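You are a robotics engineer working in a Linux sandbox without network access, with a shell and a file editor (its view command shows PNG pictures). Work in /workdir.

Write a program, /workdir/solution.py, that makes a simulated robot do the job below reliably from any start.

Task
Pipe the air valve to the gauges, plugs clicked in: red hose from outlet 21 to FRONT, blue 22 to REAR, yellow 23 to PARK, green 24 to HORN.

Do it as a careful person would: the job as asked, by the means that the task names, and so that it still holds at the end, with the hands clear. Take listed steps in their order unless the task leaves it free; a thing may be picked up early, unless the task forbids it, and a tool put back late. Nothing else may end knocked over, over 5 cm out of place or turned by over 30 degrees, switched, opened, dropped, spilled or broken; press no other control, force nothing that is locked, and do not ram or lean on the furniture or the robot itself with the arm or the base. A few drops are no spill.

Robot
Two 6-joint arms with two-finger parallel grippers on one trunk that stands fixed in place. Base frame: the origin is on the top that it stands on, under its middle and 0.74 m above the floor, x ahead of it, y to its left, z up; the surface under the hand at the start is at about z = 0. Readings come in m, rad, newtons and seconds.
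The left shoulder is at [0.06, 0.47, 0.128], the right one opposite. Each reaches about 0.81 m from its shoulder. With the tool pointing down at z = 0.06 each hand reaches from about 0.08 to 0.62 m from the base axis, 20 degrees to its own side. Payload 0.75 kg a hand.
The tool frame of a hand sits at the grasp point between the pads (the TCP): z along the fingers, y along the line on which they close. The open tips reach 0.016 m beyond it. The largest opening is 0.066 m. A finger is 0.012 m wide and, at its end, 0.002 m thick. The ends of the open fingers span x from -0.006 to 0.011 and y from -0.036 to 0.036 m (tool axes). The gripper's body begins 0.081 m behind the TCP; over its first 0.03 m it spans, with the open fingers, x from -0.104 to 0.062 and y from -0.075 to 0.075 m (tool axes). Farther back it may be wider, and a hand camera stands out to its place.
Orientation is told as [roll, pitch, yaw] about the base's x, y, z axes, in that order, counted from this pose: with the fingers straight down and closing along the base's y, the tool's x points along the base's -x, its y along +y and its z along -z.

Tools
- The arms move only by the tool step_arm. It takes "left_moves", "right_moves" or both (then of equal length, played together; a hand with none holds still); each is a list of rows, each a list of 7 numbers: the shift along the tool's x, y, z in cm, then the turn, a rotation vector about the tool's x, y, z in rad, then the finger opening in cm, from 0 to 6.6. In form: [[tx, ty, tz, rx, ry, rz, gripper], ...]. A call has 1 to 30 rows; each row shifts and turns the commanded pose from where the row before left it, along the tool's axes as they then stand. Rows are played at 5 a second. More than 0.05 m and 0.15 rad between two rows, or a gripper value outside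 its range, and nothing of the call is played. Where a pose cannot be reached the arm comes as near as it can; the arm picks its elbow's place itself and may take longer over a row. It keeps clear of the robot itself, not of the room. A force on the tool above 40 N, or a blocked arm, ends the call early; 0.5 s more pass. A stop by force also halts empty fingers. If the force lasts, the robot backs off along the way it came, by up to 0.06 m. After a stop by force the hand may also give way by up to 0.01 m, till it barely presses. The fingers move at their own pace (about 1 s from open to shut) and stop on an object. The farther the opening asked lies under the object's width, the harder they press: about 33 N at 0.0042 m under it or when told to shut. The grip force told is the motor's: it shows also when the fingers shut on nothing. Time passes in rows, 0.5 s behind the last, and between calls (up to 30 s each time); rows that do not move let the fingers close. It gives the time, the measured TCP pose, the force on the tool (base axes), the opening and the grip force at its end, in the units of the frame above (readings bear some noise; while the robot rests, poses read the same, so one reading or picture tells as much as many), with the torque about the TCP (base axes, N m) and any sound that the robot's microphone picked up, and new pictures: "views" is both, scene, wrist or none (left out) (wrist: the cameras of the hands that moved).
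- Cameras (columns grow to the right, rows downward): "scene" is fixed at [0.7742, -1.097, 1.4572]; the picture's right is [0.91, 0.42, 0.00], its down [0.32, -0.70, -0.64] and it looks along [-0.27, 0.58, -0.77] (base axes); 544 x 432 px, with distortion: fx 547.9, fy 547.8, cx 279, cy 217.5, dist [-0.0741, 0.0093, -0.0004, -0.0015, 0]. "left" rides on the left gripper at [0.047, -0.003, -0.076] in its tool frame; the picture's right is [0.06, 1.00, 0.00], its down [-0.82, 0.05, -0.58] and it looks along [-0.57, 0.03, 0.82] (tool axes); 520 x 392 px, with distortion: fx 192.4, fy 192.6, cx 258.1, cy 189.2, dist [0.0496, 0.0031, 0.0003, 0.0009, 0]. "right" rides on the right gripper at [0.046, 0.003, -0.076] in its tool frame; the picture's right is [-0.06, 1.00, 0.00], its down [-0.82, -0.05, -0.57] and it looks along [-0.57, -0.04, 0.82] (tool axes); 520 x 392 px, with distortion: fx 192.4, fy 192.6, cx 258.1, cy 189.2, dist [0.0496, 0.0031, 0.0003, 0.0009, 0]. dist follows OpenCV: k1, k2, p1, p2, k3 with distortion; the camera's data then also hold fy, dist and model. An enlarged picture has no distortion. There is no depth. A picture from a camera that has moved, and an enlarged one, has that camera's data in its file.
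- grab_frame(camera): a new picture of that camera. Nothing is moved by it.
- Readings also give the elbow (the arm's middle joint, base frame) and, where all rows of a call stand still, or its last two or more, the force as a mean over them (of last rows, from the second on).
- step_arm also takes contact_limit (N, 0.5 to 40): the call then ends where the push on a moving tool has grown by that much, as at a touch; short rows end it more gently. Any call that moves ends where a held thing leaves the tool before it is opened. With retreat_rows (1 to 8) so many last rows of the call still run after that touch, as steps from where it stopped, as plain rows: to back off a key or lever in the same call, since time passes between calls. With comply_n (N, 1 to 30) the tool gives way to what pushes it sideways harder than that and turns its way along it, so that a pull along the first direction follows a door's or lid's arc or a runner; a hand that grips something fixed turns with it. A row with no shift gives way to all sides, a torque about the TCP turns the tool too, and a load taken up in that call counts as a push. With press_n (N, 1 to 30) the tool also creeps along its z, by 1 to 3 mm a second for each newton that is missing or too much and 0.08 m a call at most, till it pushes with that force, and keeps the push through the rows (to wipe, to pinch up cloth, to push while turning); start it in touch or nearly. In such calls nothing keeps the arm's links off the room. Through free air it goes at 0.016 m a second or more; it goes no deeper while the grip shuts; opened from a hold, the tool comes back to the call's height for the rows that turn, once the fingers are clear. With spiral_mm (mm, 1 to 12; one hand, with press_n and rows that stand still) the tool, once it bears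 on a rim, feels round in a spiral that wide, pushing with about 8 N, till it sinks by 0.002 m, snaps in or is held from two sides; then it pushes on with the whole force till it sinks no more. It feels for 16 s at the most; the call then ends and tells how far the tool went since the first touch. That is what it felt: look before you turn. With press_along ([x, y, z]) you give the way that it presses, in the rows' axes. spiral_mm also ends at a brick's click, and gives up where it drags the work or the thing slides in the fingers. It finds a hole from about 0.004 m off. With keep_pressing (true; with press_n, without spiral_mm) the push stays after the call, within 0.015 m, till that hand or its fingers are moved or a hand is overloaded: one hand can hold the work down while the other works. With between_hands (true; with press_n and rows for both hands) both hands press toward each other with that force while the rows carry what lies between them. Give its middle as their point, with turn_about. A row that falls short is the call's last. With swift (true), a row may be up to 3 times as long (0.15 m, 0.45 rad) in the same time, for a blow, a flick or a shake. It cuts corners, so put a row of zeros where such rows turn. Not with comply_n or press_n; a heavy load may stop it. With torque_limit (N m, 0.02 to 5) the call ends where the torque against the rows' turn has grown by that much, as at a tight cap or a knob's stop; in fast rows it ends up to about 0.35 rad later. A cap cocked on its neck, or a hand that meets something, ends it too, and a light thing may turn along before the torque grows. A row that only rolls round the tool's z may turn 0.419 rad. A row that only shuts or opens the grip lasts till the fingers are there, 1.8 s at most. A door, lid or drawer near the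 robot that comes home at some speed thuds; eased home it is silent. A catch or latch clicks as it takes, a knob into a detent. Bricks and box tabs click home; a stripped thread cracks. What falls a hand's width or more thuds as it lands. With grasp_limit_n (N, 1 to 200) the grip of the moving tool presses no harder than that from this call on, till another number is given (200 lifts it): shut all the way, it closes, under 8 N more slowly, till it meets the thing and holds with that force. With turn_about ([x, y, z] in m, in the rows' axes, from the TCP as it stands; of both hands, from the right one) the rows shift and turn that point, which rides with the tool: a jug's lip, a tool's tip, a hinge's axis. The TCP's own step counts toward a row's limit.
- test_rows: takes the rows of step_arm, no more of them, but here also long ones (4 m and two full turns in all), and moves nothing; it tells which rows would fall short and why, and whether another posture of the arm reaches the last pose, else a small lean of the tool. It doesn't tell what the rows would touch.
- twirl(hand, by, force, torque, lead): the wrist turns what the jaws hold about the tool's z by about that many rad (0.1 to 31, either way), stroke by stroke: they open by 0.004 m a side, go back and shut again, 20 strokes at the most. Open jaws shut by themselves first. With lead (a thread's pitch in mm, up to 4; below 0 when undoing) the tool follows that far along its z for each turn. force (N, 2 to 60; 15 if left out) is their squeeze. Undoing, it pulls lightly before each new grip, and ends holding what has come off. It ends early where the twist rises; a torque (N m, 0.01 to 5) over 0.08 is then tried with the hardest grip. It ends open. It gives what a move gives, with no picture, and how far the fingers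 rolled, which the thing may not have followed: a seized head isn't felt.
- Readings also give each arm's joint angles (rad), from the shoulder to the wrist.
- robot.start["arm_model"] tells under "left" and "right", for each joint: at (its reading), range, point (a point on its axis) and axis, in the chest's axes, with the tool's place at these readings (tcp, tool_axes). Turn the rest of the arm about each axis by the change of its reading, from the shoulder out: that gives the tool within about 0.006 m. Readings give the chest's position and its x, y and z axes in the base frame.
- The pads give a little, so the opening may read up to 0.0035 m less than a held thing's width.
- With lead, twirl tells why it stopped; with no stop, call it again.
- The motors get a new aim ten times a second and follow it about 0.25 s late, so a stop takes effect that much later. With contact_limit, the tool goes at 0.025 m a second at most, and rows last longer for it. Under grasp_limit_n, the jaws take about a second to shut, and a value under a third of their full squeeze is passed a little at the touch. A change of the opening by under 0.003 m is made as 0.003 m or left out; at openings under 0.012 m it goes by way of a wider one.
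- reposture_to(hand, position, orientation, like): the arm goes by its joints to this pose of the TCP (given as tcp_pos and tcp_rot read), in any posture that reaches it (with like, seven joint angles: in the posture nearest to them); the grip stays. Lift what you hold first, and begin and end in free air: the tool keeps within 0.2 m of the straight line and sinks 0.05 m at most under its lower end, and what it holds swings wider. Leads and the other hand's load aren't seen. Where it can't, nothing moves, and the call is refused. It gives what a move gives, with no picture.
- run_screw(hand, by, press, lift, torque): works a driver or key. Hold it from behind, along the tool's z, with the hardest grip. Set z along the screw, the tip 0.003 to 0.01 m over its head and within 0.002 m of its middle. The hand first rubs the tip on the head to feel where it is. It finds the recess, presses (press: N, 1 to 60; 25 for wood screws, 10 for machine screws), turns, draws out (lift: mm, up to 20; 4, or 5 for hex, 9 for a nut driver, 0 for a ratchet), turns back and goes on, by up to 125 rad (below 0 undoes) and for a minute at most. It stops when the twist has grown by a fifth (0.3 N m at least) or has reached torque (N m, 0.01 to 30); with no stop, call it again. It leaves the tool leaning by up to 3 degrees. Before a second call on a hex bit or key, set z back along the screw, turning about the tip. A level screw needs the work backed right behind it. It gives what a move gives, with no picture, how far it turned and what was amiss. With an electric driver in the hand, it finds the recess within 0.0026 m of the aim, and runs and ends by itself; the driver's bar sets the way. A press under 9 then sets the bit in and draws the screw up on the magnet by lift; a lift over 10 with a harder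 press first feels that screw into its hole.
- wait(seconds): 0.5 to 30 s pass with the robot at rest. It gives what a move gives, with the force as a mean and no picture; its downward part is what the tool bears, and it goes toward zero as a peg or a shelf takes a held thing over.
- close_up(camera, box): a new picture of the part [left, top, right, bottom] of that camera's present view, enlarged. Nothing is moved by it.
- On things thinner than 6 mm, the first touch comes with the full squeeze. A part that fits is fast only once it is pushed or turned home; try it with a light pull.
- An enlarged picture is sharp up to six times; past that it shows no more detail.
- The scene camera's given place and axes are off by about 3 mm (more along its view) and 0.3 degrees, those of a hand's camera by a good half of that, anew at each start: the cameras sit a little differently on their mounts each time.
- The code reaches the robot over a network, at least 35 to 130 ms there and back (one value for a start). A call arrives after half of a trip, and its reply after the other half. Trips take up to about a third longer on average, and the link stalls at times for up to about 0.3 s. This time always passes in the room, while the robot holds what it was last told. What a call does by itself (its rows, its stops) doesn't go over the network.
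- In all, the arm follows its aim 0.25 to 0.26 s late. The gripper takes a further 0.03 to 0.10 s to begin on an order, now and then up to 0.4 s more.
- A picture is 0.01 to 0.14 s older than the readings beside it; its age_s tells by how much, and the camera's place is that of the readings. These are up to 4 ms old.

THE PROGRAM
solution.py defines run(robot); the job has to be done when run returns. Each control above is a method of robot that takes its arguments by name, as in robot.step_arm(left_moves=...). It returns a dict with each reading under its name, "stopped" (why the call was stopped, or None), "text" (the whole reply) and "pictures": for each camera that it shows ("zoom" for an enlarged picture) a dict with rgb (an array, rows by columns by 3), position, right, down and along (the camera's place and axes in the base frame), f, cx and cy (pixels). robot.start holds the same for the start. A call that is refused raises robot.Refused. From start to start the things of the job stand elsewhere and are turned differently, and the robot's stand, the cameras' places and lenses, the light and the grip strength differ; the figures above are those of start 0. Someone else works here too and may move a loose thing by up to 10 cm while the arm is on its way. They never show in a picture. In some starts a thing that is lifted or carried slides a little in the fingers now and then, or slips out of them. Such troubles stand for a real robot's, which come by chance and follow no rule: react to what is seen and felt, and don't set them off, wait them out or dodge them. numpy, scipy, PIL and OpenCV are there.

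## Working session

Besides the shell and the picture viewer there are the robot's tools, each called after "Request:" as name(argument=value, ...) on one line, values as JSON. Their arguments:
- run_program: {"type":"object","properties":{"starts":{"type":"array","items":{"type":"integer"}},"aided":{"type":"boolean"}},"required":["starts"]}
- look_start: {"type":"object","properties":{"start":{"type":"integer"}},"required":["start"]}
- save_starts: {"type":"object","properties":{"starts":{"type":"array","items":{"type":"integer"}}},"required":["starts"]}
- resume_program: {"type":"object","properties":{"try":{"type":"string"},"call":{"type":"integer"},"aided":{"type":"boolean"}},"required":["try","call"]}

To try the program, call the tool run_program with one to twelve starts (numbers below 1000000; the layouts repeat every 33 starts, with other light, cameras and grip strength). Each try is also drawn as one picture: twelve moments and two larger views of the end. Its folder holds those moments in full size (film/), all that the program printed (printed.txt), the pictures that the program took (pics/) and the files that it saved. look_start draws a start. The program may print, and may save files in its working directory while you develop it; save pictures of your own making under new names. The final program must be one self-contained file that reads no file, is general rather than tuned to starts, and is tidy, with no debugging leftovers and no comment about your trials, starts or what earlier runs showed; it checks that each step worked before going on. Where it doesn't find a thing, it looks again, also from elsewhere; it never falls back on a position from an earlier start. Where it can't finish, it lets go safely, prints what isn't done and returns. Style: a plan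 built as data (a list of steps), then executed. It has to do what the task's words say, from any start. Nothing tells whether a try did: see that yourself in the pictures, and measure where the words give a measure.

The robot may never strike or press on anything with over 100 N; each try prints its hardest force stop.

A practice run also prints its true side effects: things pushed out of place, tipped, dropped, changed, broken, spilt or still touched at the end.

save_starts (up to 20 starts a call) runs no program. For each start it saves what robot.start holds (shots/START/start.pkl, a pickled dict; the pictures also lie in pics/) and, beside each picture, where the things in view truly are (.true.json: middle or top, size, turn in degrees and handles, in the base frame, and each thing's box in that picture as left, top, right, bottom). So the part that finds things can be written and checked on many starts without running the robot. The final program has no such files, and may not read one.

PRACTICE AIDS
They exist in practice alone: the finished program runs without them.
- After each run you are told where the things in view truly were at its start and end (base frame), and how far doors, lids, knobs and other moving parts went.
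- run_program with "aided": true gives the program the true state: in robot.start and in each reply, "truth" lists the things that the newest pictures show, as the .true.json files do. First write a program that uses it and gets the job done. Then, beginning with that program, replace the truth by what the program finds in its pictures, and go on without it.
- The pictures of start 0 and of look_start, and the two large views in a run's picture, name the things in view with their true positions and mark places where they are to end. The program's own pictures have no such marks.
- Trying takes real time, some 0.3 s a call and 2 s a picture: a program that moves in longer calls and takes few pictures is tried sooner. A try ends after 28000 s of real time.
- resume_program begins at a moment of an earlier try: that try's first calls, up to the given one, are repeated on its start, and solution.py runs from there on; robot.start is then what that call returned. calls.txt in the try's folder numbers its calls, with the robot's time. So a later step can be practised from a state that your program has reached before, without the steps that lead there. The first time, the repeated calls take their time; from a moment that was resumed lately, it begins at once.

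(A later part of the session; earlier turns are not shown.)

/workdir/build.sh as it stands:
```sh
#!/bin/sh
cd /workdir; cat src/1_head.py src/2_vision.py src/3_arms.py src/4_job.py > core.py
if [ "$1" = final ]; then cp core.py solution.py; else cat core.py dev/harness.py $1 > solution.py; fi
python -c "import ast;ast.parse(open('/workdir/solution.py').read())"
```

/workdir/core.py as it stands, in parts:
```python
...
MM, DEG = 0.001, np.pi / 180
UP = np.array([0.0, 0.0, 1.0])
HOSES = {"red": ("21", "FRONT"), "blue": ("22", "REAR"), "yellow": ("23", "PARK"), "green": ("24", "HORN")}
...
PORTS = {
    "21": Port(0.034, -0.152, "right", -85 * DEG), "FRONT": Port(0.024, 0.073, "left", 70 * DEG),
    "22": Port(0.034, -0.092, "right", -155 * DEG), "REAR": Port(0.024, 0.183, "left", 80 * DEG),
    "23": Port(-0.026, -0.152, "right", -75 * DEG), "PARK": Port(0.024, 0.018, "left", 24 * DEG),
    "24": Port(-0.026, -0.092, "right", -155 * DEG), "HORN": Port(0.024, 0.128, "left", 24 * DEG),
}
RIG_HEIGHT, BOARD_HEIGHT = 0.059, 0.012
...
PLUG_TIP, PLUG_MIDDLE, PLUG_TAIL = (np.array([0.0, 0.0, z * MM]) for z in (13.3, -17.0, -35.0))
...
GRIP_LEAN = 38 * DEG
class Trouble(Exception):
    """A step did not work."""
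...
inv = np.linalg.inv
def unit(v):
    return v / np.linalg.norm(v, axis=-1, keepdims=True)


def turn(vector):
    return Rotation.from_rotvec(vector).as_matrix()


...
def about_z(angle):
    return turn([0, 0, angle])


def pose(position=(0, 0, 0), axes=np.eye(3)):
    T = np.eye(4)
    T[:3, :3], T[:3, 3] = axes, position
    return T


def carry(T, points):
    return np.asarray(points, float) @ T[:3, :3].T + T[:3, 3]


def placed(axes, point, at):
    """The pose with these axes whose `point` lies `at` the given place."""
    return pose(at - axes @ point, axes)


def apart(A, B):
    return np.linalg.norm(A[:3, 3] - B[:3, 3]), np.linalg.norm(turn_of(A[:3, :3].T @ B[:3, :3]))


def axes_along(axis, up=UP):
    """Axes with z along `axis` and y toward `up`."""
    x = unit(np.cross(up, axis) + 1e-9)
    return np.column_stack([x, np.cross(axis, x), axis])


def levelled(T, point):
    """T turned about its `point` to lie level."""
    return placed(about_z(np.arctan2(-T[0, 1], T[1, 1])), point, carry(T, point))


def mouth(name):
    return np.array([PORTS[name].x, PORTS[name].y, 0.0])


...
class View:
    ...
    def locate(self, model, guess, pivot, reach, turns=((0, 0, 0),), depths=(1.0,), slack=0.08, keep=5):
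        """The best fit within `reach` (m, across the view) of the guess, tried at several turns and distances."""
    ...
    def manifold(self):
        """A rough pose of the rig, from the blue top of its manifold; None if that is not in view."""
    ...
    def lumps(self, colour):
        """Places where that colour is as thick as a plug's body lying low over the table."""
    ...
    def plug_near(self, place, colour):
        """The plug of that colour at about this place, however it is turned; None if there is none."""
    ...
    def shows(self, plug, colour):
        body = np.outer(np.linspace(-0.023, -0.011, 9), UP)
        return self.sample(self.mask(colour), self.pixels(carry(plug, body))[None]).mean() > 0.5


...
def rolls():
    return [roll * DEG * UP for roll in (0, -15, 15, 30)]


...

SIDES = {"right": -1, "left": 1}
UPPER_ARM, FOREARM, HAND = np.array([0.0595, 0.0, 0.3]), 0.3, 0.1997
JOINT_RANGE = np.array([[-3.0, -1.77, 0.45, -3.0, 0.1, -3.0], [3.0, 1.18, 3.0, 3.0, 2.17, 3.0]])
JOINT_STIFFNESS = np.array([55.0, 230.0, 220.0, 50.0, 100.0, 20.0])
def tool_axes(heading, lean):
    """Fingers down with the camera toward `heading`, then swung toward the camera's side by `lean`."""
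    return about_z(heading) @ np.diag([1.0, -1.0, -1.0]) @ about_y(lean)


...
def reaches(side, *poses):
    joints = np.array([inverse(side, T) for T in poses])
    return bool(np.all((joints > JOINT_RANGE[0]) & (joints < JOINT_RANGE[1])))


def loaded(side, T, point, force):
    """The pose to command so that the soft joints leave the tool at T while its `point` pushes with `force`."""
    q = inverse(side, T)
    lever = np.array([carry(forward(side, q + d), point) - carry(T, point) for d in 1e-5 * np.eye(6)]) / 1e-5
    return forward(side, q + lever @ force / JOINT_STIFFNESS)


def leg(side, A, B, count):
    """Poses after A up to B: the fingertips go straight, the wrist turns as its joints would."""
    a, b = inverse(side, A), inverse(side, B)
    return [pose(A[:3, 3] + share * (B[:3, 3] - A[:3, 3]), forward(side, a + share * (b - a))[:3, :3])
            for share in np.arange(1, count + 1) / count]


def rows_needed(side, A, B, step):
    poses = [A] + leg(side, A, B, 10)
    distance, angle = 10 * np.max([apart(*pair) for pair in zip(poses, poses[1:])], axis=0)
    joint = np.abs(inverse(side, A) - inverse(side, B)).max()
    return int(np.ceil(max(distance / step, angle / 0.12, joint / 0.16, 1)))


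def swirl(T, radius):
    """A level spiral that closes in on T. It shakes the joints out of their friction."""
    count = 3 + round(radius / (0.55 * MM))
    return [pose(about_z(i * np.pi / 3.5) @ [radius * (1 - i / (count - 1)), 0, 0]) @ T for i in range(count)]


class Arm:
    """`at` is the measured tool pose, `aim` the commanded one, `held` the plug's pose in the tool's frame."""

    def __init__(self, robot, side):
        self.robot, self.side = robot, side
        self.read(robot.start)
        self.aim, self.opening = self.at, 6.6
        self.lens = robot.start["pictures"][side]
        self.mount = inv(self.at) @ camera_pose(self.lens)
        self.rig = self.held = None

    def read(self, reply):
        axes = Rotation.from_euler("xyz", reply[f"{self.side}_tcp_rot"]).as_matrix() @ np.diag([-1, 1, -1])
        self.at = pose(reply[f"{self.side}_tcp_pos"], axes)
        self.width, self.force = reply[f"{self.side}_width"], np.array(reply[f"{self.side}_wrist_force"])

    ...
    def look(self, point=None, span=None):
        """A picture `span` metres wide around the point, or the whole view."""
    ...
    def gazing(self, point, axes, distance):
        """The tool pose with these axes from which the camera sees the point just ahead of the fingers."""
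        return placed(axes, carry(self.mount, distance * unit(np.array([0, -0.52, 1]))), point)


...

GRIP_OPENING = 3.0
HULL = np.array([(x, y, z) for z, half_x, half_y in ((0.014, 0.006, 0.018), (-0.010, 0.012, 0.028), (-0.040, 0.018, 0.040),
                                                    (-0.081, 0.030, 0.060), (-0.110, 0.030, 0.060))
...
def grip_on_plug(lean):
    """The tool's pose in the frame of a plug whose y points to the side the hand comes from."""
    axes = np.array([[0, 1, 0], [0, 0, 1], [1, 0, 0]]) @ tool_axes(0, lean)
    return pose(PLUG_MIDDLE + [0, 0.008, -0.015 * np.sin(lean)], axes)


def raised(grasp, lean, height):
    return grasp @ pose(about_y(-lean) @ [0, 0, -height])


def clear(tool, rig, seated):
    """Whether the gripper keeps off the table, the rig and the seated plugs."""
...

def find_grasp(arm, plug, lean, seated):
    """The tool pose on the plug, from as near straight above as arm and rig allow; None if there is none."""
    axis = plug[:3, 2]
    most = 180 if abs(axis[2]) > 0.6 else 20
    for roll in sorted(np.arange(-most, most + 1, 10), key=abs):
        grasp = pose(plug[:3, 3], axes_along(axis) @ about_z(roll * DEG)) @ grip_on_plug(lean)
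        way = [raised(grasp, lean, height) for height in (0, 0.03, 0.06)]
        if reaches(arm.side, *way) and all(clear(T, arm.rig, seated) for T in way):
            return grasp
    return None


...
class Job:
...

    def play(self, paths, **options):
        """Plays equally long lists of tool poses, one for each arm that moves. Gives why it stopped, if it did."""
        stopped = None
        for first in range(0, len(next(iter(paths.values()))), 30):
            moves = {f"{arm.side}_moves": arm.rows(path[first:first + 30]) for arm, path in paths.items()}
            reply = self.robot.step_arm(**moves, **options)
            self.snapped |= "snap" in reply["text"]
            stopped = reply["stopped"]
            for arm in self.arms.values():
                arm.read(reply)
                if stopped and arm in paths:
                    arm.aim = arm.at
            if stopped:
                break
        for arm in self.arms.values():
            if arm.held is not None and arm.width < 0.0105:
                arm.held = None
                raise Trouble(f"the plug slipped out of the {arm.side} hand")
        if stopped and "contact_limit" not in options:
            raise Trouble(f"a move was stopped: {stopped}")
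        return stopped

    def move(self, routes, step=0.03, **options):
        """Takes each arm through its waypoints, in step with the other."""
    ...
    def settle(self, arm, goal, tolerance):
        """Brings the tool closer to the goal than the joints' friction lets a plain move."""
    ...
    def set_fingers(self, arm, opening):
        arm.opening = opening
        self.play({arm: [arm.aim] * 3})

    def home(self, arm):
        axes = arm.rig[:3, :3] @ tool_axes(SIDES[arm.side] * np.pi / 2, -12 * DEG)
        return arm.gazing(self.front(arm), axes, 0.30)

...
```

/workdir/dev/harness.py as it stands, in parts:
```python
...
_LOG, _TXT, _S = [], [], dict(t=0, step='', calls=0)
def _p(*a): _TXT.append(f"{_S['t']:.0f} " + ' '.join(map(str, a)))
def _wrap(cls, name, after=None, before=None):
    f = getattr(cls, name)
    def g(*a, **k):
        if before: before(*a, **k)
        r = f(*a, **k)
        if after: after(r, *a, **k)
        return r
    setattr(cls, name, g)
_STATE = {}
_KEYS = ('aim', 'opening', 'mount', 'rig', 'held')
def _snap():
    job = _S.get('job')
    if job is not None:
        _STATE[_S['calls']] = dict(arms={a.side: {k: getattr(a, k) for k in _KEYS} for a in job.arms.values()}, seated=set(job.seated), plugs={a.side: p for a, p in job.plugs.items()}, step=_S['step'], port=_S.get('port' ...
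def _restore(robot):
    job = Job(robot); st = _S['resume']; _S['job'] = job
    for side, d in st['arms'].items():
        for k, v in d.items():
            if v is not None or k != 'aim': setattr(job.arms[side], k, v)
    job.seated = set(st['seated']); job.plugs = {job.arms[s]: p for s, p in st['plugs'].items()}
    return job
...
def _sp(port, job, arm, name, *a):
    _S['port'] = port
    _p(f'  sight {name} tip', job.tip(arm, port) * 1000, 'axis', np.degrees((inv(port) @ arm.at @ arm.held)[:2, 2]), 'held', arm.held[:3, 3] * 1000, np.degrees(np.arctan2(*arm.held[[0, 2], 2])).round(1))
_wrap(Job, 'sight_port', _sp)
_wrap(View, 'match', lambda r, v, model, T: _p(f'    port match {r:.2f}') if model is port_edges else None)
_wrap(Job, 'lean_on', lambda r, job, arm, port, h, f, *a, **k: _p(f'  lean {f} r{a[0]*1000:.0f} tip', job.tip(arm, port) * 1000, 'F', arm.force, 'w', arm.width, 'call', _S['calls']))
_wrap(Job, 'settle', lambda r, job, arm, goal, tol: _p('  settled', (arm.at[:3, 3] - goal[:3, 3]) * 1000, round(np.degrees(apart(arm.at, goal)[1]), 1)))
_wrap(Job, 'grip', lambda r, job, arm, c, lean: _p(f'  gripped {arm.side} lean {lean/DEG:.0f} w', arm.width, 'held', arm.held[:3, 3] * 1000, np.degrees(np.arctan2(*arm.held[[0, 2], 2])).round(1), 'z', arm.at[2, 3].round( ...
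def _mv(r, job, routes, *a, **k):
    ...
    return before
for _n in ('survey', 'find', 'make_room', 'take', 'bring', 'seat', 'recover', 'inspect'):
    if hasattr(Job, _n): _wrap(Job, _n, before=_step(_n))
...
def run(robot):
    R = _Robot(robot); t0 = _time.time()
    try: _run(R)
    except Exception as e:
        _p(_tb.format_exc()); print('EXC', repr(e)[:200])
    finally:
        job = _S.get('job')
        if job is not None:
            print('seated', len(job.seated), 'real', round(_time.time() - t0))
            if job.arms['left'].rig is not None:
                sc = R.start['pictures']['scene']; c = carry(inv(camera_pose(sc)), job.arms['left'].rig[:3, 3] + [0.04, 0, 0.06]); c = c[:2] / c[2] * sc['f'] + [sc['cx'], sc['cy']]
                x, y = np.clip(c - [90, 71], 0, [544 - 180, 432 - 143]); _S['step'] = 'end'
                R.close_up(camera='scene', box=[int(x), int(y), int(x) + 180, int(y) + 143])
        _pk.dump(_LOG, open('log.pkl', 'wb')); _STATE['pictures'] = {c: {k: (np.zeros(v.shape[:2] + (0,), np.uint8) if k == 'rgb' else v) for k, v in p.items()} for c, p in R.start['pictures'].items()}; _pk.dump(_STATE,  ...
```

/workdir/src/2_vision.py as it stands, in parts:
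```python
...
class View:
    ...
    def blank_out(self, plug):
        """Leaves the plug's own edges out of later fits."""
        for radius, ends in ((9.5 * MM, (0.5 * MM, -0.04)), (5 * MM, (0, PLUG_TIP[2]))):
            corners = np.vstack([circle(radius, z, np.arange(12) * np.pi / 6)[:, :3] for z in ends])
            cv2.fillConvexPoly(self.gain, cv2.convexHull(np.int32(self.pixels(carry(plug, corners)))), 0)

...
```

```bash
cd /workdir && python - <<'EOF'
p='src/4_job.py'; s=open(p).read()
head=s[:s.index('def find_grasp(')]
body='''def find_grasp(arm, plug, lean, rig, seated):
    """The tool pose on the plug, from as near straight above as arm and rig allow; None if there is none."""
    axis = plug[:3, 2]
    most = 180 if abs(axis[2]) > 0.6 else 20
    for roll in sorted(np.arange(-most, most + 1, 10), key=abs):
        grasp = pose(plug[:3, 3], axes_along(axis) @ about_z(roll * DEG)) @ grip_on_plug(lean)
        way = [raised(grasp, lean, height) for height in (0, 0.03, 0.06)]
        if reaches(arm.side, *way) and all(clear(T, rig, seated) for T in way):
            return grasp
    return None


def lying(rig, x, y, side):
    """A plug that lies on the board with its middle at this place of the rig's frame, the nose outward."""
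    axes = axes_along(np.array([0, SIDES[side], 0.0]))
    return rig @ placed(axes, PLUG_MIDDLE, np.array([x, y, BOARD_HEIGHT + 0.0075 - RIG_HEIGHT]))


def nose_down(arm, rig, tip, heading):
    """The tool pose that holds its plug upright with the tip at this place of the rig's frame."""
    axes = tool_axes(heading, GRIP_LEAN - np.pi / 2)
    swing = np.cross(axes @ arm.held[:3, 2], -UP)
    axes = turn(unit(swing + 1e-12) * np.arcsin(np.linalg.norm(swing))) @ axes
    return rig @ placed(axes, carry(arm.held, PLUG_TIP), np.asarray(tip, float))


def stand_off(name, heading, height=0.06):
    return mouth(name) + about_z(heading) @ [0.04, 0, height]


def heading_at(arm, rig, name):
    """The port's heading, turned toward the arm's own side as far as its reach demands."""
    for heading in PORTS[name].heading + SIDES[arm.side] * np.arange(0, 31, 3) * DEG:
        if reaches(arm.side, *(nose_down(arm, rig, tip, heading) for tip in (mouth(name), stand_off(name, heading)))):
            return heading
    raise Trouble(f"port {name} is out of reach as the plug is held")


def bend(arm, rig, down):
    """Waypoints from the tool pose `down` on a lying plug to an upright plug in front of the rig."""
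    outward = SIDES[arm.side]
    start = pose(0.03 * UP - 0.005 * outward * rig[:3, 1]) @ down
    upright = nose_down(arm, rig, (0.13, 0.13 * outward, 0.07), outward * np.pi / 2)
    tail = carry(arm.held, PLUG_TAIL)
    shift = carry(upright, tail) - carry(start, tail)
    return [down, start] + [placed(T[:3, :3], tail, carry(start, tail) + shift * [s ** 1.6, s ** 1.6, s])
                            for T, s in zip(leg(arm.side, start, upright, 9), np.arange(1, 10) / 9)]


# ---------------------------------------------------------------- the job

LOOKOUTS = [  # x and outward y in the rig's frame, and the camera's distance
    (0.167, 0.255, 0.30), (0.19, 0.10, 0.32), (0.24, 0.36, 0.32), (0.0, 0.30, 0.40), (-0.02, 0.10, 0.44)]


class Job:
    def __init__(self, robot):
        self.robot = robot
        self.arms = {side: Arm(robot, side) for side in SIDES}
        self.rig, self.seated, self.plugs, self.snapped = None, set(), {}, False

    def arm_of(self, name):
        return self.arms[PORTS[name].side]

    # ---- moving

''' + s[s.index('    def play('):s.index('    def home(')] + '''    def lookout(self, arm, x, y, distance):
        """A place on the board, and the tool pose that looks down on it."""
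        place = carry(lying(self.rig, x, y * SIDES[arm.side], arm.side), PLUG_MIDDLE)
        axes = self.rig[:3, :3] @ tool_axes(SIDES[arm.side] * np.pi / 2, -12 * DEG)
        return place, arm.gazing(place, axes, distance)

    def home(self, arm):
        return self.lookout(arm, *LOOKOUTS[0])[1]

    # ---- looking

    def survey(self):
        """Finds the rig from high above; then each hand takes a closer look at its own ports."""
        for x, y, heading in ((0.27, 0.12, 180), (0.27, 0.22, 150), (0.35, 0.12, 180), (0.20, 0.18, 130)):
            self.move({arm: [pose((x, y * SIDES[arm.side], 0.33), tool_axes(heading * DEG * SIDES[arm.side], 5 * DEG))]
                       for arm in self.arms.values()})
            match, rough = max((arm.look().manifold() for arm in self.arms.values()), key=lambda found: found[0])
            if match > 0.3 and self.survey_closely(rough):
                return
        raise Trouble("the rig is not found")

    def survey_closely(self, rough):
        arms = list(self.arms.values())
        middles = np.array([np.mean([mouth(name) for name in PORTS if self.arm_of(name) is arm], 0) for arm in arms])
        distance, seen = 0.36 if self.seated else 0.22, []
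        self.move({arm: [arm.gazing(carry(rough, middle), tool_axes(np.pi, 5 * DEG), distance)]
                   for arm, middle in zip(arms, middles)})
        for arm, middle in zip(arms, middles):
            rig, match = arm.look(carry(rough, middle), 0.34).rig(arm.side, self.seated, rough, middle, 0.06)
            if match < 0.3:
                return False
            # The rig stands level: what tilt it seems to have is the hand's own.
            hand = arm.at[:3, 3]
            seen.append(hand + turn(np.cross(rig[:3, 2], UP)) @ (carry(rig, middle) - hand))
        axes = about_z(bearing(seen[1] - seen[0]) - bearing(middles[1] - middles[0]))
        self.rig = placed(axes, middles.mean(0), np.r_[np.mean(seen, 0)[:2], RIG_HEIGHT])
        return True

    def spot(self, arm, colour, near, known):
        """The loose plug of that colour closest to a place, apart from those known; None if there is none in view."""
        taken = [carry(self.rig, mouth(name)) for name in PORTS if colour == "yellow" or name in self.seated]
        taken += [carry(plug, PLUG_MIDDLE) for plug in known]
        places = [place for place in arm.look(near, 0.42).lumps(colour)
                  if all(np.linalg.norm((place - other)[:2]) > 0.025 for other in taken)]
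        places.sort(key=lambda place: np.linalg.norm(place - near))
        plugs = (arm.look(place, 0.11).plug_near(place, colour) for place in places[:5])
        return next((plug for plug in plugs if plug is not None), None)

    def find(self, colour, names):
        """Finds a plug of the hose for each of these ports, first in front of the rig, then all around it."""
        found = []
        for lookout in LOOKOUTS:
            looks = {arm: self.lookout(arm, *lookout) for arm in self.arms.values()}
            self.move({arm: [T] for arm, (_, T) in looks.items()})
            for arm, (place, _) in looks.items():
                plug = self.spot(arm, colour, place, found)
                found += [] if plug is None else [plug]
                if len(found) == len(names):
                    found.sort(key=lambda plug: (inv(self.rig) @ plug)[1, 3])
                    self.plugs = dict(zip(names, found))
                    return
        raise Trouble(f"a {colour} plug is not found")

    def sight_held(self, arm, view):
        turns = [[pitch * DEG, 0, 0] + roll for pitch in (0, -10, 10, -20, 20) for roll in rolls()]
        plug, match = view.locate(plug_edges, arm.at @ arm.held, PLUG_MIDDLE, 0.015, turns, (1, 0.95, 1.05), slack=0.15)
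        if match < 0.5:
            raise Trouble(f"the plug is not seen in the {arm.side} hand")
        arm.held = inv(arm.at) @ pose(plug[:3, 3], axes_along(plug[:3, 2], -arm.at[:3, 2]))

    def sight_port(self, arm, name, port, reach):
        """Measures the held plug and the port in one picture. Gives the port's pose, or None if it is not seen."""
        view = arm.look((carry(arm.at @ arm.held, PLUG_TIP) + port[:3, 3]) / 2, 0.13 + reach)
        self.sight_held(arm, view)
        view.blank_out(arm.at @ arm.held)
        port = view.rig(arm.side, self.seated, port @ pose(-mouth(name)), mouth(name), reach)[0] @ pose(mouth(name))
        return port if view.match(port_edges, port) > 0.4 else None

    # ---- taking and bringing

    def grasp_on(self, arm, plug, lean):
        grasp = find_grasp(arm, plug, lean, self.rig, self.seated)
        if grasp is None:
            raise Trouble(f"the {arm.side} hand cannot grip the plug where it lies")
        return grasp

    def take(self, colour, name, lean=GRIP_LEAN):
        arm, plug = self.arm_of(name), self.plugs[name]
        for height in (0.06, 0.025):
            self.move({arm: [raised(self.grasp_on(arm, plug, lean), lean, height)]})
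            arm.opening = GRIP_OPENING
            view = arm.look(carry(plug, PLUG_MIDDLE), 0.10 + height)
            turns = [[0, yaw * DEG, 0] + roll for yaw in (0, -6, 6) for roll in rolls()]
            plug, match = view.locate(plug_edges, plug, PLUG_MIDDLE, 0.035, turns, (1, 0.9, 1.1), slack=0.15)
            if match < 0.5 or not view.shows(plug, colour):
                raise Trouble(f"the {colour} plug is no longer where it was")
        grasp = self.grasp_on(arm, plug, lean)
        self.settle(arm, raised(grasp, lean, 0.022), 0.002)
        self.move({arm: [raised(grasp, lean, -0.010)]}, step=0.003, contact_limit=5)
        self.set_fingers(arm, 0)
        arm.aim = arm.at
        if not 0.0115 < arm.width < 0.0185:
            raise Trouble(f"the {arm.side} hand missed the {colour} plug")
        arm.held, arm.route = inv(grip_on_plug(lean)), [arm.at]
        self.sight_held(arm, arm.look(carry(arm.at @ arm.held, PLUG_MIDDLE), 0.10))

    def handy(self, arm, plug, spare=0.006, lean=GRIP_LEAN):
        shifts = spare * np.array([[1, -SIDES[arm.side], 0], [-1, 0, 0]])
        return all(find_grasp(arm, pose(shift) @ plug, lean, self.rig, self.seated) is not None for shift in shifts)

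    def make_room(self, colour, name):
        """Lays a plug down afresh, if it lies where its hand cannot take it as the port needs."""
        arm, plug = self.arm_of(name), self.plugs[name]
        if self.handy(arm, plug):
            return
        x, y, _ = carry(inv(self.rig) @ plug, PLUG_MIDDLE)
        outward = SIDES[arm.side]
        places = (lying(self.rig, np.clip(x, 0.115, 0.23), outward * far, arm.side)
                  for far in np.arange(np.clip(outward * y, 0.20, 0.30), 0.40, 0.01))
        place = next((place for place in places if self.handy(arm, place, 0.015)), None)
        lean = next((lean for lean in np.array([15, 0, -15, -30]) * DEG if self.handy(arm, plug, lean=lean)), None)
        if place is None or lean is None:
            raise Trouble(f"the {colour} plug is out of reach")
        self.take(colour, name, lean)
        down = place @ inv(arm.held)
        self.move({arm: [pose(0.03 * UP) @ arm.aim, pose(0.03 * UP) @ down]}, step=0.015)
        self.put_down(arm, down)
        self.find(colour, list(self.plugs))

    def put_down(self, arm, down):
        self.move({arm: [pose(-0.012 * UP) @ down]}, step=0.004, contact_limit=5)
        arm.held, arm.route = None, []
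        self.set_fingers(arm, GRIP_OPENING)
        self.move({arm: [pose(0.06 * UP) @ arm.at]})
        arm.opening = OPEN

    def bring(self, names):
        """Bends the hose into an arch in front of the rig and carries it over the other hoses to its ports."""
        for name in names:
            arm = self.arm_of(name)
            heading = heading_at(arm, self.rig, name)
            if arm.side == "right":
                over = [((0.12, -0.13, 0.23), -np.pi / 2), (stand_off(name, heading, 0.23), heading)]
            else:
                over = [((0.11, 0.13, 0.17), 80 * DEG), ((0.08, min(PORTS[name].y + 0.05, 0.18), 0.17), 75 * DEG)]
            over.append((stand_off(name, heading), heading))
            arm.route = bend(arm, self.rig, arm.aim) + [nose_down(arm, self.rig, *waypoint) for waypoint in over]
        self.move({arm: arm.route[1:] for arm in map(self.arm_of, names)}, step=0.025)

    def lay_back(self):
        """After a mishap: takes the hands back the way they came and lays down what they hold."""
        busy = [arm for arm in self.arms.values() if arm.route]
        for arm in busy:
            if arm.held is not None and len(self.seated) % 2 and len(arm.route) > 1:
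                near = lying(self.rig, 0.125, 0.12 * SIDES[arm.side], arm.side)
                arm.route[:-3] = bend(arm, self.rig, near @ inv(arm.held))
        if busy and all(len(arm.route) > 1 for arm in busy):
            passed = max(1, min(np.argmin([apart(arm.at, T)[0] for T in arm.route]) for arm in busy))
            self.move({arm: [pose(max(0, arm.route[passed][2, 3] - arm.at[2, 3]) * UP) @ arm.aim]
                       + arm.route[passed:0:-1] for arm in busy}, step=0.025)
        for arm in self.arms.values():
            if arm.held is not None:
                self.put_down(arm, arm.route[0])
            else:
                self.set_fingers(arm, max(arm.opening, GRIP_OPENING))
                self.move({arm: [pose(np.clip(0.2 - arm.at[2, 3], 0, 0.06) * UP) @ arm.aim]})
                arm.opening, arm.route = OPEN, []
        if self.rig is not None:
            self.move({arm: [self.home(arm)] for arm in self.arms.values()})

    # ---- plugging in

    def tip(self, arm, port):
        return carry(inv(port) @ arm.at @ arm.held, PLUG_TIP)

    def bearing_on(self, arm, port, heading, force, tilt=(0, 0, 0)):
        """The pose to command for the plug to push on the port with this force, tilted about its tip."""
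        goal = nose_down(arm, port @ pose(min(self.tip(arm, port)[2], 0) * UP, turn(tilt)), (0, 0, 0), heading)
        return loaded(arm.side, goal, carry(arm.held, PLUG_TIP), -force * port[:3, 2])

    def feel(self, arm, port, heading, force, radius):
        """Slides the nose round on the port in a spiral."""
        aim = self.bearing_on(arm, port, heading, force)
        self.play({arm: leg(arm.side, arm.aim, aim, max(3, rows_needed(arm.side, arm.aim, aim, 0.01))) + swirl(aim, radius)})

    def rock(self, arm, port, heading, force):
        """Rocks the plug a little about its tip while pushing, which walks it in without jamming."""
        path = []
        for row in range(19):
            fade = min(1, (18 - row) / 5)
            tilt = about_z(row * np.pi / 6) @ [4 * DEG * min(fade, (row + 1) / 2), 0, 0]
            shake = about_z(-row * np.pi / 3.5) @ [0.003 * fade, 0, 0]
            path.append(pose(shake) @ self.bearing_on(arm, port, heading, force, tilt))
        self.play({arm: leg(arm.side, arm.aim, path[0], rows_needed(arm.side, arm.aim, path[0], 0.01)) + path[1:]})

    def approach(self, arm, name, heading):
        """Finds the port and brings the nose just above it. Gives the port's pose."""
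        for height in (0.06, 0.09, 0.045, 0.07):
            self.move({arm: [nose_down(arm, self.rig, stand_off(name, heading, height), heading)]}, step=0.015)
            port = self.sight_port(arm, name, self.rig @ pose(mouth(name)), 0.03)
            if port is not None:
                self.move({arm: [nose_down(arm, port, 0.018 * UP, heading)]}, step=0.015)
                port = self.sight_port(arm, name, port, 0.012)
            if port is not None:
                self.settle(arm, nose_down(arm, port, 0.007 * UP, heading), 0.002)
                port = self.sight_port(arm, name, port, 0.004)
            if port is not None:
                return port
        self.surveyed = False
        raise Trouble(f"port {name} is not seen")

    def enter(self, arm, port, heading):
        """Feels the nose into the port's mouth. Gives the port's pose as felt, or None if the nose stays out."""
        for force, radius in ((5, 0.008), (5, 0.010), (5, 0.012)):
            self.feel(arm, port, heading, force, radius)
            *across, height = self.tip(arm, port)
            if np.linalg.norm(across) > 0.007:
                break
            if height < -0.0035:
                self.sight_held(arm, arm.look(carry(arm.at @ arm.held, PLUG_TIP), 0.12))
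                return port @ pose([*self.tip(arm, port)[:2], 0])
        return None

    def click(self, arm, port, heading):
        """Pushes harder and harder till the plug clicks; then tries it with a light pull."""
        self.snapped = False
        for force in (14, 18, 21, 24, 27, 30, 33):
            self.rock(arm, port, heading, force)
            if self.snapped or self.tip(arm, port)[2] < -0.019:
                break
        depth = self.tip(arm, port)[2]
        self.feel(arm, port, heading, -4, 0.003)
        return self.snapped and self.tip(arm, port)[2] < depth + 0.003

    def seat(self, name):
        arm = self.arm_of(name)
        for _ in range(3):
            heading = heading_at(arm, self.rig, name)
            port = self.enter(arm, self.approach(arm, name, heading), heading)
            if port is not None and self.click(arm, port, heading):
                break
            self.move({arm: [pose(0.03 * UP) @ arm.at]}, step=0.006)
        else:
            raise Trouble(f"the plug does not click into port {name}")
        self.seated.add(name)
        self.move({arm: [arm.at]}, step=0.008)
        back = [nose_down(arm, port, about_z(heading) @ [0.04, 0, height], heading) for height in (0.0, 0.06)]
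        if arm.side == "right":
            back.append(nose_down(arm, self.rig, stand_off(name, heading, 0.22), heading))
        arm.held, arm.route = None, []
        self.set_fingers(arm, 2.6)
        self.move({arm: back + [self.home(arm)]})
        arm.opening = OPEN


# ---------------------------------------------------------------- the plan

def plan(job):
    """The steps that are left, as (action, arguments...)."""
    steps = [] if job.surveyed else [("survey",)]
    for colour, ports in HOSES.items():
        names = [name for name in ports if name not in job.seated]
        if names:
            steps += [("find", colour, names)]
            steps += [("make_room", colour, name) for name in names]
            steps += [("take", colour, name) for name in names]
            steps += [("bring", names)]
            steps += [("seat", name) for name in names]
    return steps


def run(robot):
    job = Job(robot)
    steps, mishaps = plan(job), 0
    while steps:
        action, *arguments = steps.pop(0)
        try:
            getattr(job, action)(*arguments)
        except (Trouble, robot.Refused) as trouble:
            mishaps += 1
            steps = [("lay_back",)] + (plan(job) if mishaps < MISHAPS else [])
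            if mishaps > MISHAPS + 1:
                break
'''
body=body.replace("self.rig, self.seated, self.plugs, self.snapped = None, set(), {}, False","self.rig, self.seated, self.plugs = None, set(), {}\n        self.surveyed = self.snapped = False")
body=body.replace("        self.rig = placed(axes, middles.mean(0), np.r_[np.mean(seen, 0)[:2], RIG_HEIGHT])\n","        self.rig = placed(axes, middles.mean(0), np.r_[np.mean(seen, 0)[:2], RIG_HEIGHT])\n        self.surveyed = True\n")
body=body.replace("LOOKOUTS = [","MISHAPS = 4\nLOOKOUTS = [")
head=head.replace("GRIP_OPENING = 3.0\n","")
open(p,'w').write(head+body)
p='src/3_arms.py'; s=open(p).read()
s=s.replace("self.aim, self.opening = self.at, 6.6","self.aim, self.opening = self.at, OPEN").replace("self.rig = self.held = None","self.held, self.route = None, []")
s=s.replace('''SIDES = {"right": -1, "left": 1}
''','''SIDES = {"right": -1, "left": 1}
OPEN, GRIP_OPENING = 6.6, 3.0
''')
s=s.replace('''"""`at` is the measured tool pose, `aim` the commanded one, `held` the plug's pose in the tool's frame."""''','''"""`at` is the measured tool pose and `aim` the commanded one.

    `held` is the plug's pose in the tool's frame, `route` the waypoints from where that plug was taken.
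    """''')
open(p,'w').write(s)
p='src/1_head.py'; s=open(p).read()
old=s[s.index('def levelled('):s.index('def mouth(')]
s=s.replace(old,'''def bearing(vector):
    return np.arctan2(vector[1], vector[0])


''')
open(p,'w').write(s)
p='dev/harness.py'; s=open(p).read()
s=s.replace("_KEYS = ('aim', 'opening', 'mount', 'rig', 'held')","_KEYS = ('aim', 'opening', 'mount', 'route', 'held')")
s=s.replace("arms={a.side: {k: getattr(a, k) for k in _KEYS} for a in job.arms.values()}, seated=set(job.seated), plugs={a.side: p for a, p in job.plugs.items()},","arms={a.side: {k: __import__('copy').copy(getattr(a, k)) for k in _KEYS} for a in job.arms.values()}, seated=set(job.seated), plugs=dict(job.plugs), rig=job.rig,")
s=s.replace("job.plugs = {job.arms[s]: p for s, p in st['plugs'].items()}","job.plugs = dict(st['plugs']); job.rig = st['rig']; job.surveyed = True")
s=s.replace("    _S['port'] = port\n","    if port is None: return _p('  sight', name, 'FAILED')\n    _S['port'] = port\n")
old=s[s.index("_wrap(Job, 'lean_on'"):s.index("_wrap(Job, 'settle'")]
s=s.replace(old,"""for _n in ('feel', 'rock'):
    _wrap(Job, _n, lambda r, job, arm, port, h, f, *a, _n=_n: _p(f'  {_n} {f}', *a, 'tip', job.tip(arm, port) * 1000, 'F', arm.force, 'w', arm.width, 'call', _S['calls']))
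""")
s=s.replace("_wrap(Job, 'grip', lambda r, job, arm, c, lean: _p(f'  gripped {arm.side} lean {lean/DEG:.0f} w',","_wrap(Job, 'take', lambda r, job, c, name, *a: (lambda arm: _p(f'  gripped {arm.side} w',").replace("'z', arm.at[2, 3].round(4)))","'z', arm.at[2, 3].round(4)))(job.arm_of(name)))")
s=s.replace("'seat', 'recover', 'inspect')","'seat', 'lay_back', 'inspect')")
s=s.replace("job.arms['left'].rig","job.rig")
s=s.replace("_wrap(Job, 'sight_port', _sp)","_wrap(Job, 'sight_port', _sp)\n_wrap(Job, 'find', lambda r, job, c, names: _p('  found', {n: ((inv(job.rig) @ p)[:3, 3] * 1000, (inv(job.rig) @ p)[:3, 2]) for n, p in job.plugs.items()}))")
open(p,'w').write(s)
EOF
./build.sh; python - <<'EOF'
exec(open('/workdir/solution.py').read())
EOF
python -m pyflakes core.py 2>/dev/null | head
```

```text
(no output)
```

Request:
run_program(starts=[8,0,7,10,5,13])

```text
start 8: the program ran to its end; ended at 503 s after 233 calls; force stops 0; side effects: none; picture: runs/028_start8/film.png
truly, at the start (base frame, m): red air hose middle [0.378, -0.034, 0.016]; red hose plug middle [0.383, -0.287, 0.019], turned -88.0 degrees; red hose plug middle [0.375, 0.22, 0.019], turned -87.0 degrees; blue air hose middle [0.458, -0.033, 0.016]; blue hose plug middle [0.463, -0.286, 0.019], turned -88.0 degrees; blue hose plug middle [0.455, 0.221, 0.019], turned -88.0 degrees; yellow air hose middle [0.339, -0.098, 0.016]; yellow hose plug middle [0.344, -0.352, 0.019], turned -88.0 degrees; yellow hose plug middle [0.336, 0.155, 0.019], turned -88.0 degrees; green air hose middle [0.419, -0.097, 0.016]; green hose plug middle [0.424, -0.351, 0.019], turned -88.0 degrees; green hose plug middle [0.416, 0.156, 0.019], turned -88.0 degrees; air valve test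 rig middle [0.233, -0.068, 0.058], turned 91.0 degrees; air valve job board middle [0.321, -0.067, 0.006], turned 91.0 degrees
truly, at the end (base frame, m): red air hose middle [0.291, -0.114, 0.182]; red hose plug middle [0.267, -0.218, 0.07], turned 125.0 degrees; red hose plug middle [0.254, 0.007, 0.07], turned 42.0 degrees; blue air hose middle [0.258, -0.021, 0.188]; blue hose plug middle [0.266, -0.158, 0.07], turned 57.0 degrees; blue hose plug middle [0.252, 0.116, 0.07], turned 72.0 degrees; yellow air hose middle [0.303, -0.107, 0.169]; yellow hose plug middle [0.207, -0.219, 0.07], turned 74.0 degrees; yellow hose plug middle [0.391, 0.013, 0.036], turned 31.0 degrees; green air hose middle [0.419, -0.097, 0.016]; green hose plug middle [0.424, -0.351, 0.019], turned -88.0 degrees; green hose plug middle [0.416, 0.156, 0.019], turned -90.0 degrees; air valve job board middle [0.321, -0.067, 0.006], turned 91.0 degrees; air valve test rig middle [0.233, -0.069, 0.058], turned 91.0 degrees
466s [seat PARK] the plug does not click into port PARK
484s [make_room yellow PARK] the yellow plug is out of reach
490s [make_room yellow PARK] the yellow plug is out of reach
497s [make_room yellow PARK] the yellow plug is out of reach
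seated 5 real 1019

start 0: the program ran to its end; ended at 661 s after 303 calls; force stops 0; side effects: none; picture: runs/028_start0/film.png
truly, at the start (base frame, m): red air hose middle [0.403, 0.028, 0.016]; red hose plug middle [0.418, -0.225, 0.019], turned -86.0 degrees; red hose plug middle [0.39, 0.281, 0.019], turned -85.0 degrees; blue air hose middle [0.483, 0.033, 0.016]; blue hose plug middle [0.498, -0.22, 0.019], turned -86.0 degrees; blue hose plug middle [0.47, 0.286, 0.019], turned -85.0 degrees; yellow air hose middle [0.367, -0.038, 0.016]; yellow hose plug middle [0.381, -0.291, 0.019], turned -86.0 degrees; yellow hose plug middle [0.353, 0.215, 0.019], turned -85.0 degrees; green air hose middle [0.446, -0.033, 0.016]; green hose plug middle [0.461, -0.286, 0.019], turned -86.0 degrees; green hose plug middle [0.433, 0.22, 0.019], turned -85.0 degrees; air valve test rig middle [0.26, -0.012, 0.058], turned 93.0 degrees; air valve job board middle [0.347, -0.007, 0.006], turned 93.0 degrees
truly, at the end (base frame, m): red air hose middle [0.283, -0.05, 0.195]; red hose plug middle [0.298, -0.161, 0.071], turned 126.0 degrees; red hose plug middle [0.276, 0.064, 0.07], turned 101.0 degrees; blue air hose middle [0.274, 0.036, 0.188]; blue hose plug middle [0.271, 0.173, 0.07], turned 114.0 degrees; yellow air hose middle [0.266, -0.078, 0.199]; yellow hose plug middle [0.238, -0.164, 0.07], turned 79.0 degrees; yellow hose plug middle [0.279, 0.009, 0.071], turned 30.0 degrees; green air hose middle [0.256, 0.009, 0.195]; green hose plug middle [0.234, -0.104, 0.07], turned 57.0 degrees; green hose plug middle [0.274, 0.119, 0.07], turned 29.0 degrees; air valve job board middle [0.347, -0.007, 0.006], turned 93.0 degrees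; air valve test rig middle [0.258, -0.012, 0.058], turned 93.0 degrees
186s [bring ['22', 'REAR']] the plug slipped out of the left hand
507s [take green HORN] the left hand missed the green plug
seated 8 real 1214

start 7: the program ran to its end; ended at 373 s after 195 calls; force stops 0; side effects: none; picture: runs/028_start7/film.png
truly, at the start (base frame, m): red air hose middle [0.408, 0.01, 0.016]; red hose plug middle [0.42, -0.243, 0.019], turned -87.0 degrees; red hose plug middle [0.398, 0.263, 0.019], turned -86.0 degrees; blue air hose middle [0.488, 0.013, 0.016]; blue hose plug middle [0.5, -0.24, 0.019], turned -86.0 degrees; blue hose plug middle [0.478, 0.267, 0.019], turned -86.0 degrees; yellow air hose middle [0.371, -0.056, 0.016]; yellow hose plug middle [0.383, -0.309, 0.019], turned -87.0 degrees; yellow hose plug middle [0.361, 0.198, 0.019], turned -86.0 degrees; green air hose middle [0.451, -0.052, 0.016]; green hose plug middle [0.462, -0.306, 0.019], turned -87.0 degrees; green hose plug middle [0.441, 0.201, 0.019], turned -86.0 degrees; air valve test rig middle [0.264, -0.028, 0.058], turned 92.0 degrees; air valve job board middle [0.352, -0.024, 0.006], turned 92.0 degrees
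truly, at the end (base frame, m): red air hose middle [0.321, -0.082, 0.184]; red hose plug middle [0.301, -0.179, 0.07], turned 113.0 degrees; red hose plug middle [0.282, 0.045, 0.07], turned 100.0 degrees; blue air hose middle [0.396, -0.056, 0.166]; blue hose plug middle [0.453, 0.055, 0.031], turned 17.0 degrees; yellow air hose middle [0.396, -0.109, 0.016]; yellow hose plug middle [0.376, -0.361, 0.019], turned -96.0 degrees; yellow hose plug middle [0.375, 0.141, 0.019], turned -75.0 degrees; green air hose middle [0.458, -0.053, 0.016]; green hose plug middle [0.462, -0.307, 0.019], turned -85.0 degrees; green hose plug middle [0.443, 0.199, 0.019], turned -82.0 degrees; air valve job board middle [0.352, -0.025, 0.006], turned 92.0 degrees; air valve test rig middle [0.263, -0.03, 0.058], turned 92.0 degrees
256s [seat REAR] port REAR is not seen
320s [seat REAR] port REAR is not seen
347s [take blue REAR -0.2617993877991494] the blue plug is no longer where it was
364s [take blue REAR] the blue plug is no longer where it was
seated 3 real 739

start 10: the program ran to its end; ended at 314 s after 169 calls; force stops 0; side effects: none; picture: runs/028_start10/film.png
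truly, at the start (base frame, m): red air hose middle [0.382, 0.184, 0.016]; red hose plug middle [0.379, -0.07, 0.019], turned -90.0 degrees; red hose plug middle [0.387, 0.437, 0.019], turned -89.0 degrees; blue air hose middle [0.462, 0.182, 0.016]; blue hose plug middle [0.459, -0.071, 0.019], turned -90.0 degrees; blue hose plug middle [0.467, 0.436, 0.019], turned -89.0 degrees; yellow air hose middle [0.341, 0.12, 0.016]; yellow hose plug middle [0.338, -0.133, 0.019], turned -90.0 degrees; yellow hose plug middle [0.346, 0.374, 0.019], turned -89.0 degrees; green air hose middle [0.421, 0.119, 0.016]; green hose plug middle [0.418, -0.134, 0.019], turned -90.0 degrees; green hose plug middle [0.426, 0.372, 0.019], turned -89.0 degrees; air valve test rig middle [0.237, 0.154, 0.058], turned 89.0 degrees; air valve job board middle [0.325, 0.153, 0.006], turned 89.0 degrees
truly, at the end (base frame, m): red air hose middle [0.263, 0.115, 0.195]; red hose plug middle [0.266, 0.003, 0.07], turned 123.0 degrees; red hose plug middle [0.26, 0.228, 0.07], turned 97.0 degrees; blue air hose middle [0.455, 0.108, 0.016]; blue hose plug middle [0.45, -0.146, 0.019], turned -91.0 degrees; blue hose plug middle [0.444, 0.361, 0.019], turned -81.0 degrees; yellow air hose middle [0.341, 0.12, 0.016]; yellow hose plug middle [0.338, -0.133, 0.019], turned -90.0 degrees; yellow hose plug middle [0.346, 0.374, 0.019], turned -90.0 degrees; green air hose middle [0.421, 0.119, 0.016]; green hose plug middle [0.418, -0.135, 0.019], turned -89.0 degrees; green hose plug middle [0.426, 0.372, 0.019], turned -87.0 degrees; air valve job board middle [0.324, 0.153, 0.006], turned 89.0 degrees; air valve test rig middle [0.236, 0.153, 0.058], turned 89.0 degrees
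63s [take red 21] the right hand missed the red plug
248s [take blue 22 0.2617993877991494] the right hand missed the blue plug
292s [take blue 22] the blue plug is no longer where it was
306s [take blue 22] the blue plug is no longer where it was
seated 2 real 470

start 5: the program ran to its end; ended at 463 s after 215 calls; force stops 0; side effects: none; picture: runs/028_start5/film.png
truly, at the start (base frame, m): red air hose middle [0.415, -0.01, 0.016]; red hose plug middle [0.412, -0.263, 0.019], turned -90.0 degrees; red hose plug middle [0.419, 0.244, 0.019], turned -89.0 degrees; blue air hose middle [0.495, -0.011, 0.016]; blue hose plug middle [0.492, -0.265, 0.019], turned -90.0 degrees; blue hose plug middle [0.499, 0.242, 0.019], turned -89.0 degrees; yellow air hose middle [0.374, -0.073, 0.016]; yellow hose plug middle [0.371, -0.327, 0.019], turned -90.0 degrees; yellow hose plug middle [0.378, 0.18, 0.019], turned -89.0 degrees; green air hose middle [0.454, -0.075, 0.016]; green hose plug middle [0.451, -0.328, 0.019], turned -90.0 degrees; green hose plug middle [0.458, 0.179, 0.019], turned -89.0 degrees; air valve test rig middle [0.269, -0.04, 0.058], turned 89.0 degrees; air valve job board middle [0.357, -0.041, 0.006], turned 89.0 degrees
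truly, at the end (base frame, m): red air hose middle [0.282, -0.076, 0.195]; red hose plug middle [0.292, -0.192, 0.071], turned 64.0 degrees; red hose plug middle [0.289, 0.034, 0.07], turned 69.0 degrees; blue air hose middle [0.283, 0.008, 0.188]; blue hose plug middle [0.293, -0.131, 0.07], turned 37.0 degrees; blue hose plug middle [0.293, 0.144, 0.07], turned 50.0 degrees; yellow air hose middle [0.379, -0.08, 0.016]; yellow hose plug middle [0.405, -0.323, 0.02], turned 47.0 degrees; yellow hose plug middle [0.378, 0.174, 0.02], turned 92.0 degrees; green air hose middle [0.448, -0.075, 0.016]; green hose plug middle [0.435, -0.327, 0.019], turned -94.0 degrees; green hose plug middle [0.429, 0.177, 0.019], turned -81.0 degrees; air valve job board middle [0.357, -0.041, 0.006], turned 89.0 degrees; air valve test rig middle [0.265, -0.041, 0.058], turned 88.0 degrees
288s [take yellow 23] the yellow plug is no longer where it was
305s [take yellow 23] the yellow plug is no longer where it was
410s [seat 23] the plug is not seen in the right hand
451s [take yellow 23] the right hand cannot grip the plug where it lies
seated 4 real 874

start 13: the program ran to its end; ended at 406 s after 194 calls; force stops 0; side effects: none; picture: runs/028_start13/film.png
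truly, at the start (base frame, m): red air hose middle [0.398, 0.172, 0.016]; red hose plug middle [0.368, -0.08, 0.019], turned -96.0 degrees; red hose plug middle [0.429, 0.424, 0.019], turned -95.0 degrees; blue air hose middle [0.477, 0.163, 0.016]; blue hose plug middle [0.448, -0.089, 0.019], turned -96.0 degrees; blue hose plug middle [0.508, 0.414, 0.019], turned -95.0 degrees; yellow air hose middle [0.351, 0.113, 0.016]; yellow hose plug middle [0.321, -0.138, 0.019], turned -96.0 degrees; yellow hose plug middle [0.381, 0.365, 0.019], turned -95.0 degrees; green air hose middle [0.43, 0.104, 0.016]; green hose plug middle [0.4, -0.148, 0.019], turned -96.0 degrees; green hose plug middle [0.461, 0.355, 0.019], turned -95.0 degrees; air valve test rig middle [0.25, 0.158, 0.058], turned 83.0 degrees; air valve job board middle [0.337, 0.147, 0.006], turned 83.0 degrees
truly, at the end (base frame, m): red air hose middle [0.271, 0.109, 0.185]; red hose plug middle [0.227, -0.014, 0.07], turned 112.0 degrees; red hose plug middle [0.265, 0.208, 0.071], turned 55.0 degrees; blue air hose middle [0.331, 0.136, 0.159]; blue hose plug middle [0.449, 0.264, 0.03], turned 37.0 degrees; yellow air hose middle [0.35, 0.113, 0.016]; yellow hose plug middle [0.321, -0.138, 0.019], turned -95.0 degrees; yellow hose plug middle [0.381, 0.365, 0.019], turned -98.0 degrees; green air hose middle [0.429, 0.104, 0.016]; green hose plug middle [0.4, -0.148, 0.019], turned -95.0 degrees; green hose plug middle [0.46, 0.356, 0.019], turned -99.0 degrees; air valve job board middle [0.337, 0.147, 0.006], turned 83.0 degrees; air valve test rig middle [0.228, 0.139, 0.058], turned 78.0 degrees
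237s [take blue 22] the right hand missed the blue plug
356s [seat 22] a move was stopped: stopped in row 5 (right hand): the arm was blocked; the commanded pose is now the measured one
358s [lay_back ] the plug slipped out of the right hand
396s [take blue 22] the blue plug is no longer where it was
seated 2 real 696
```

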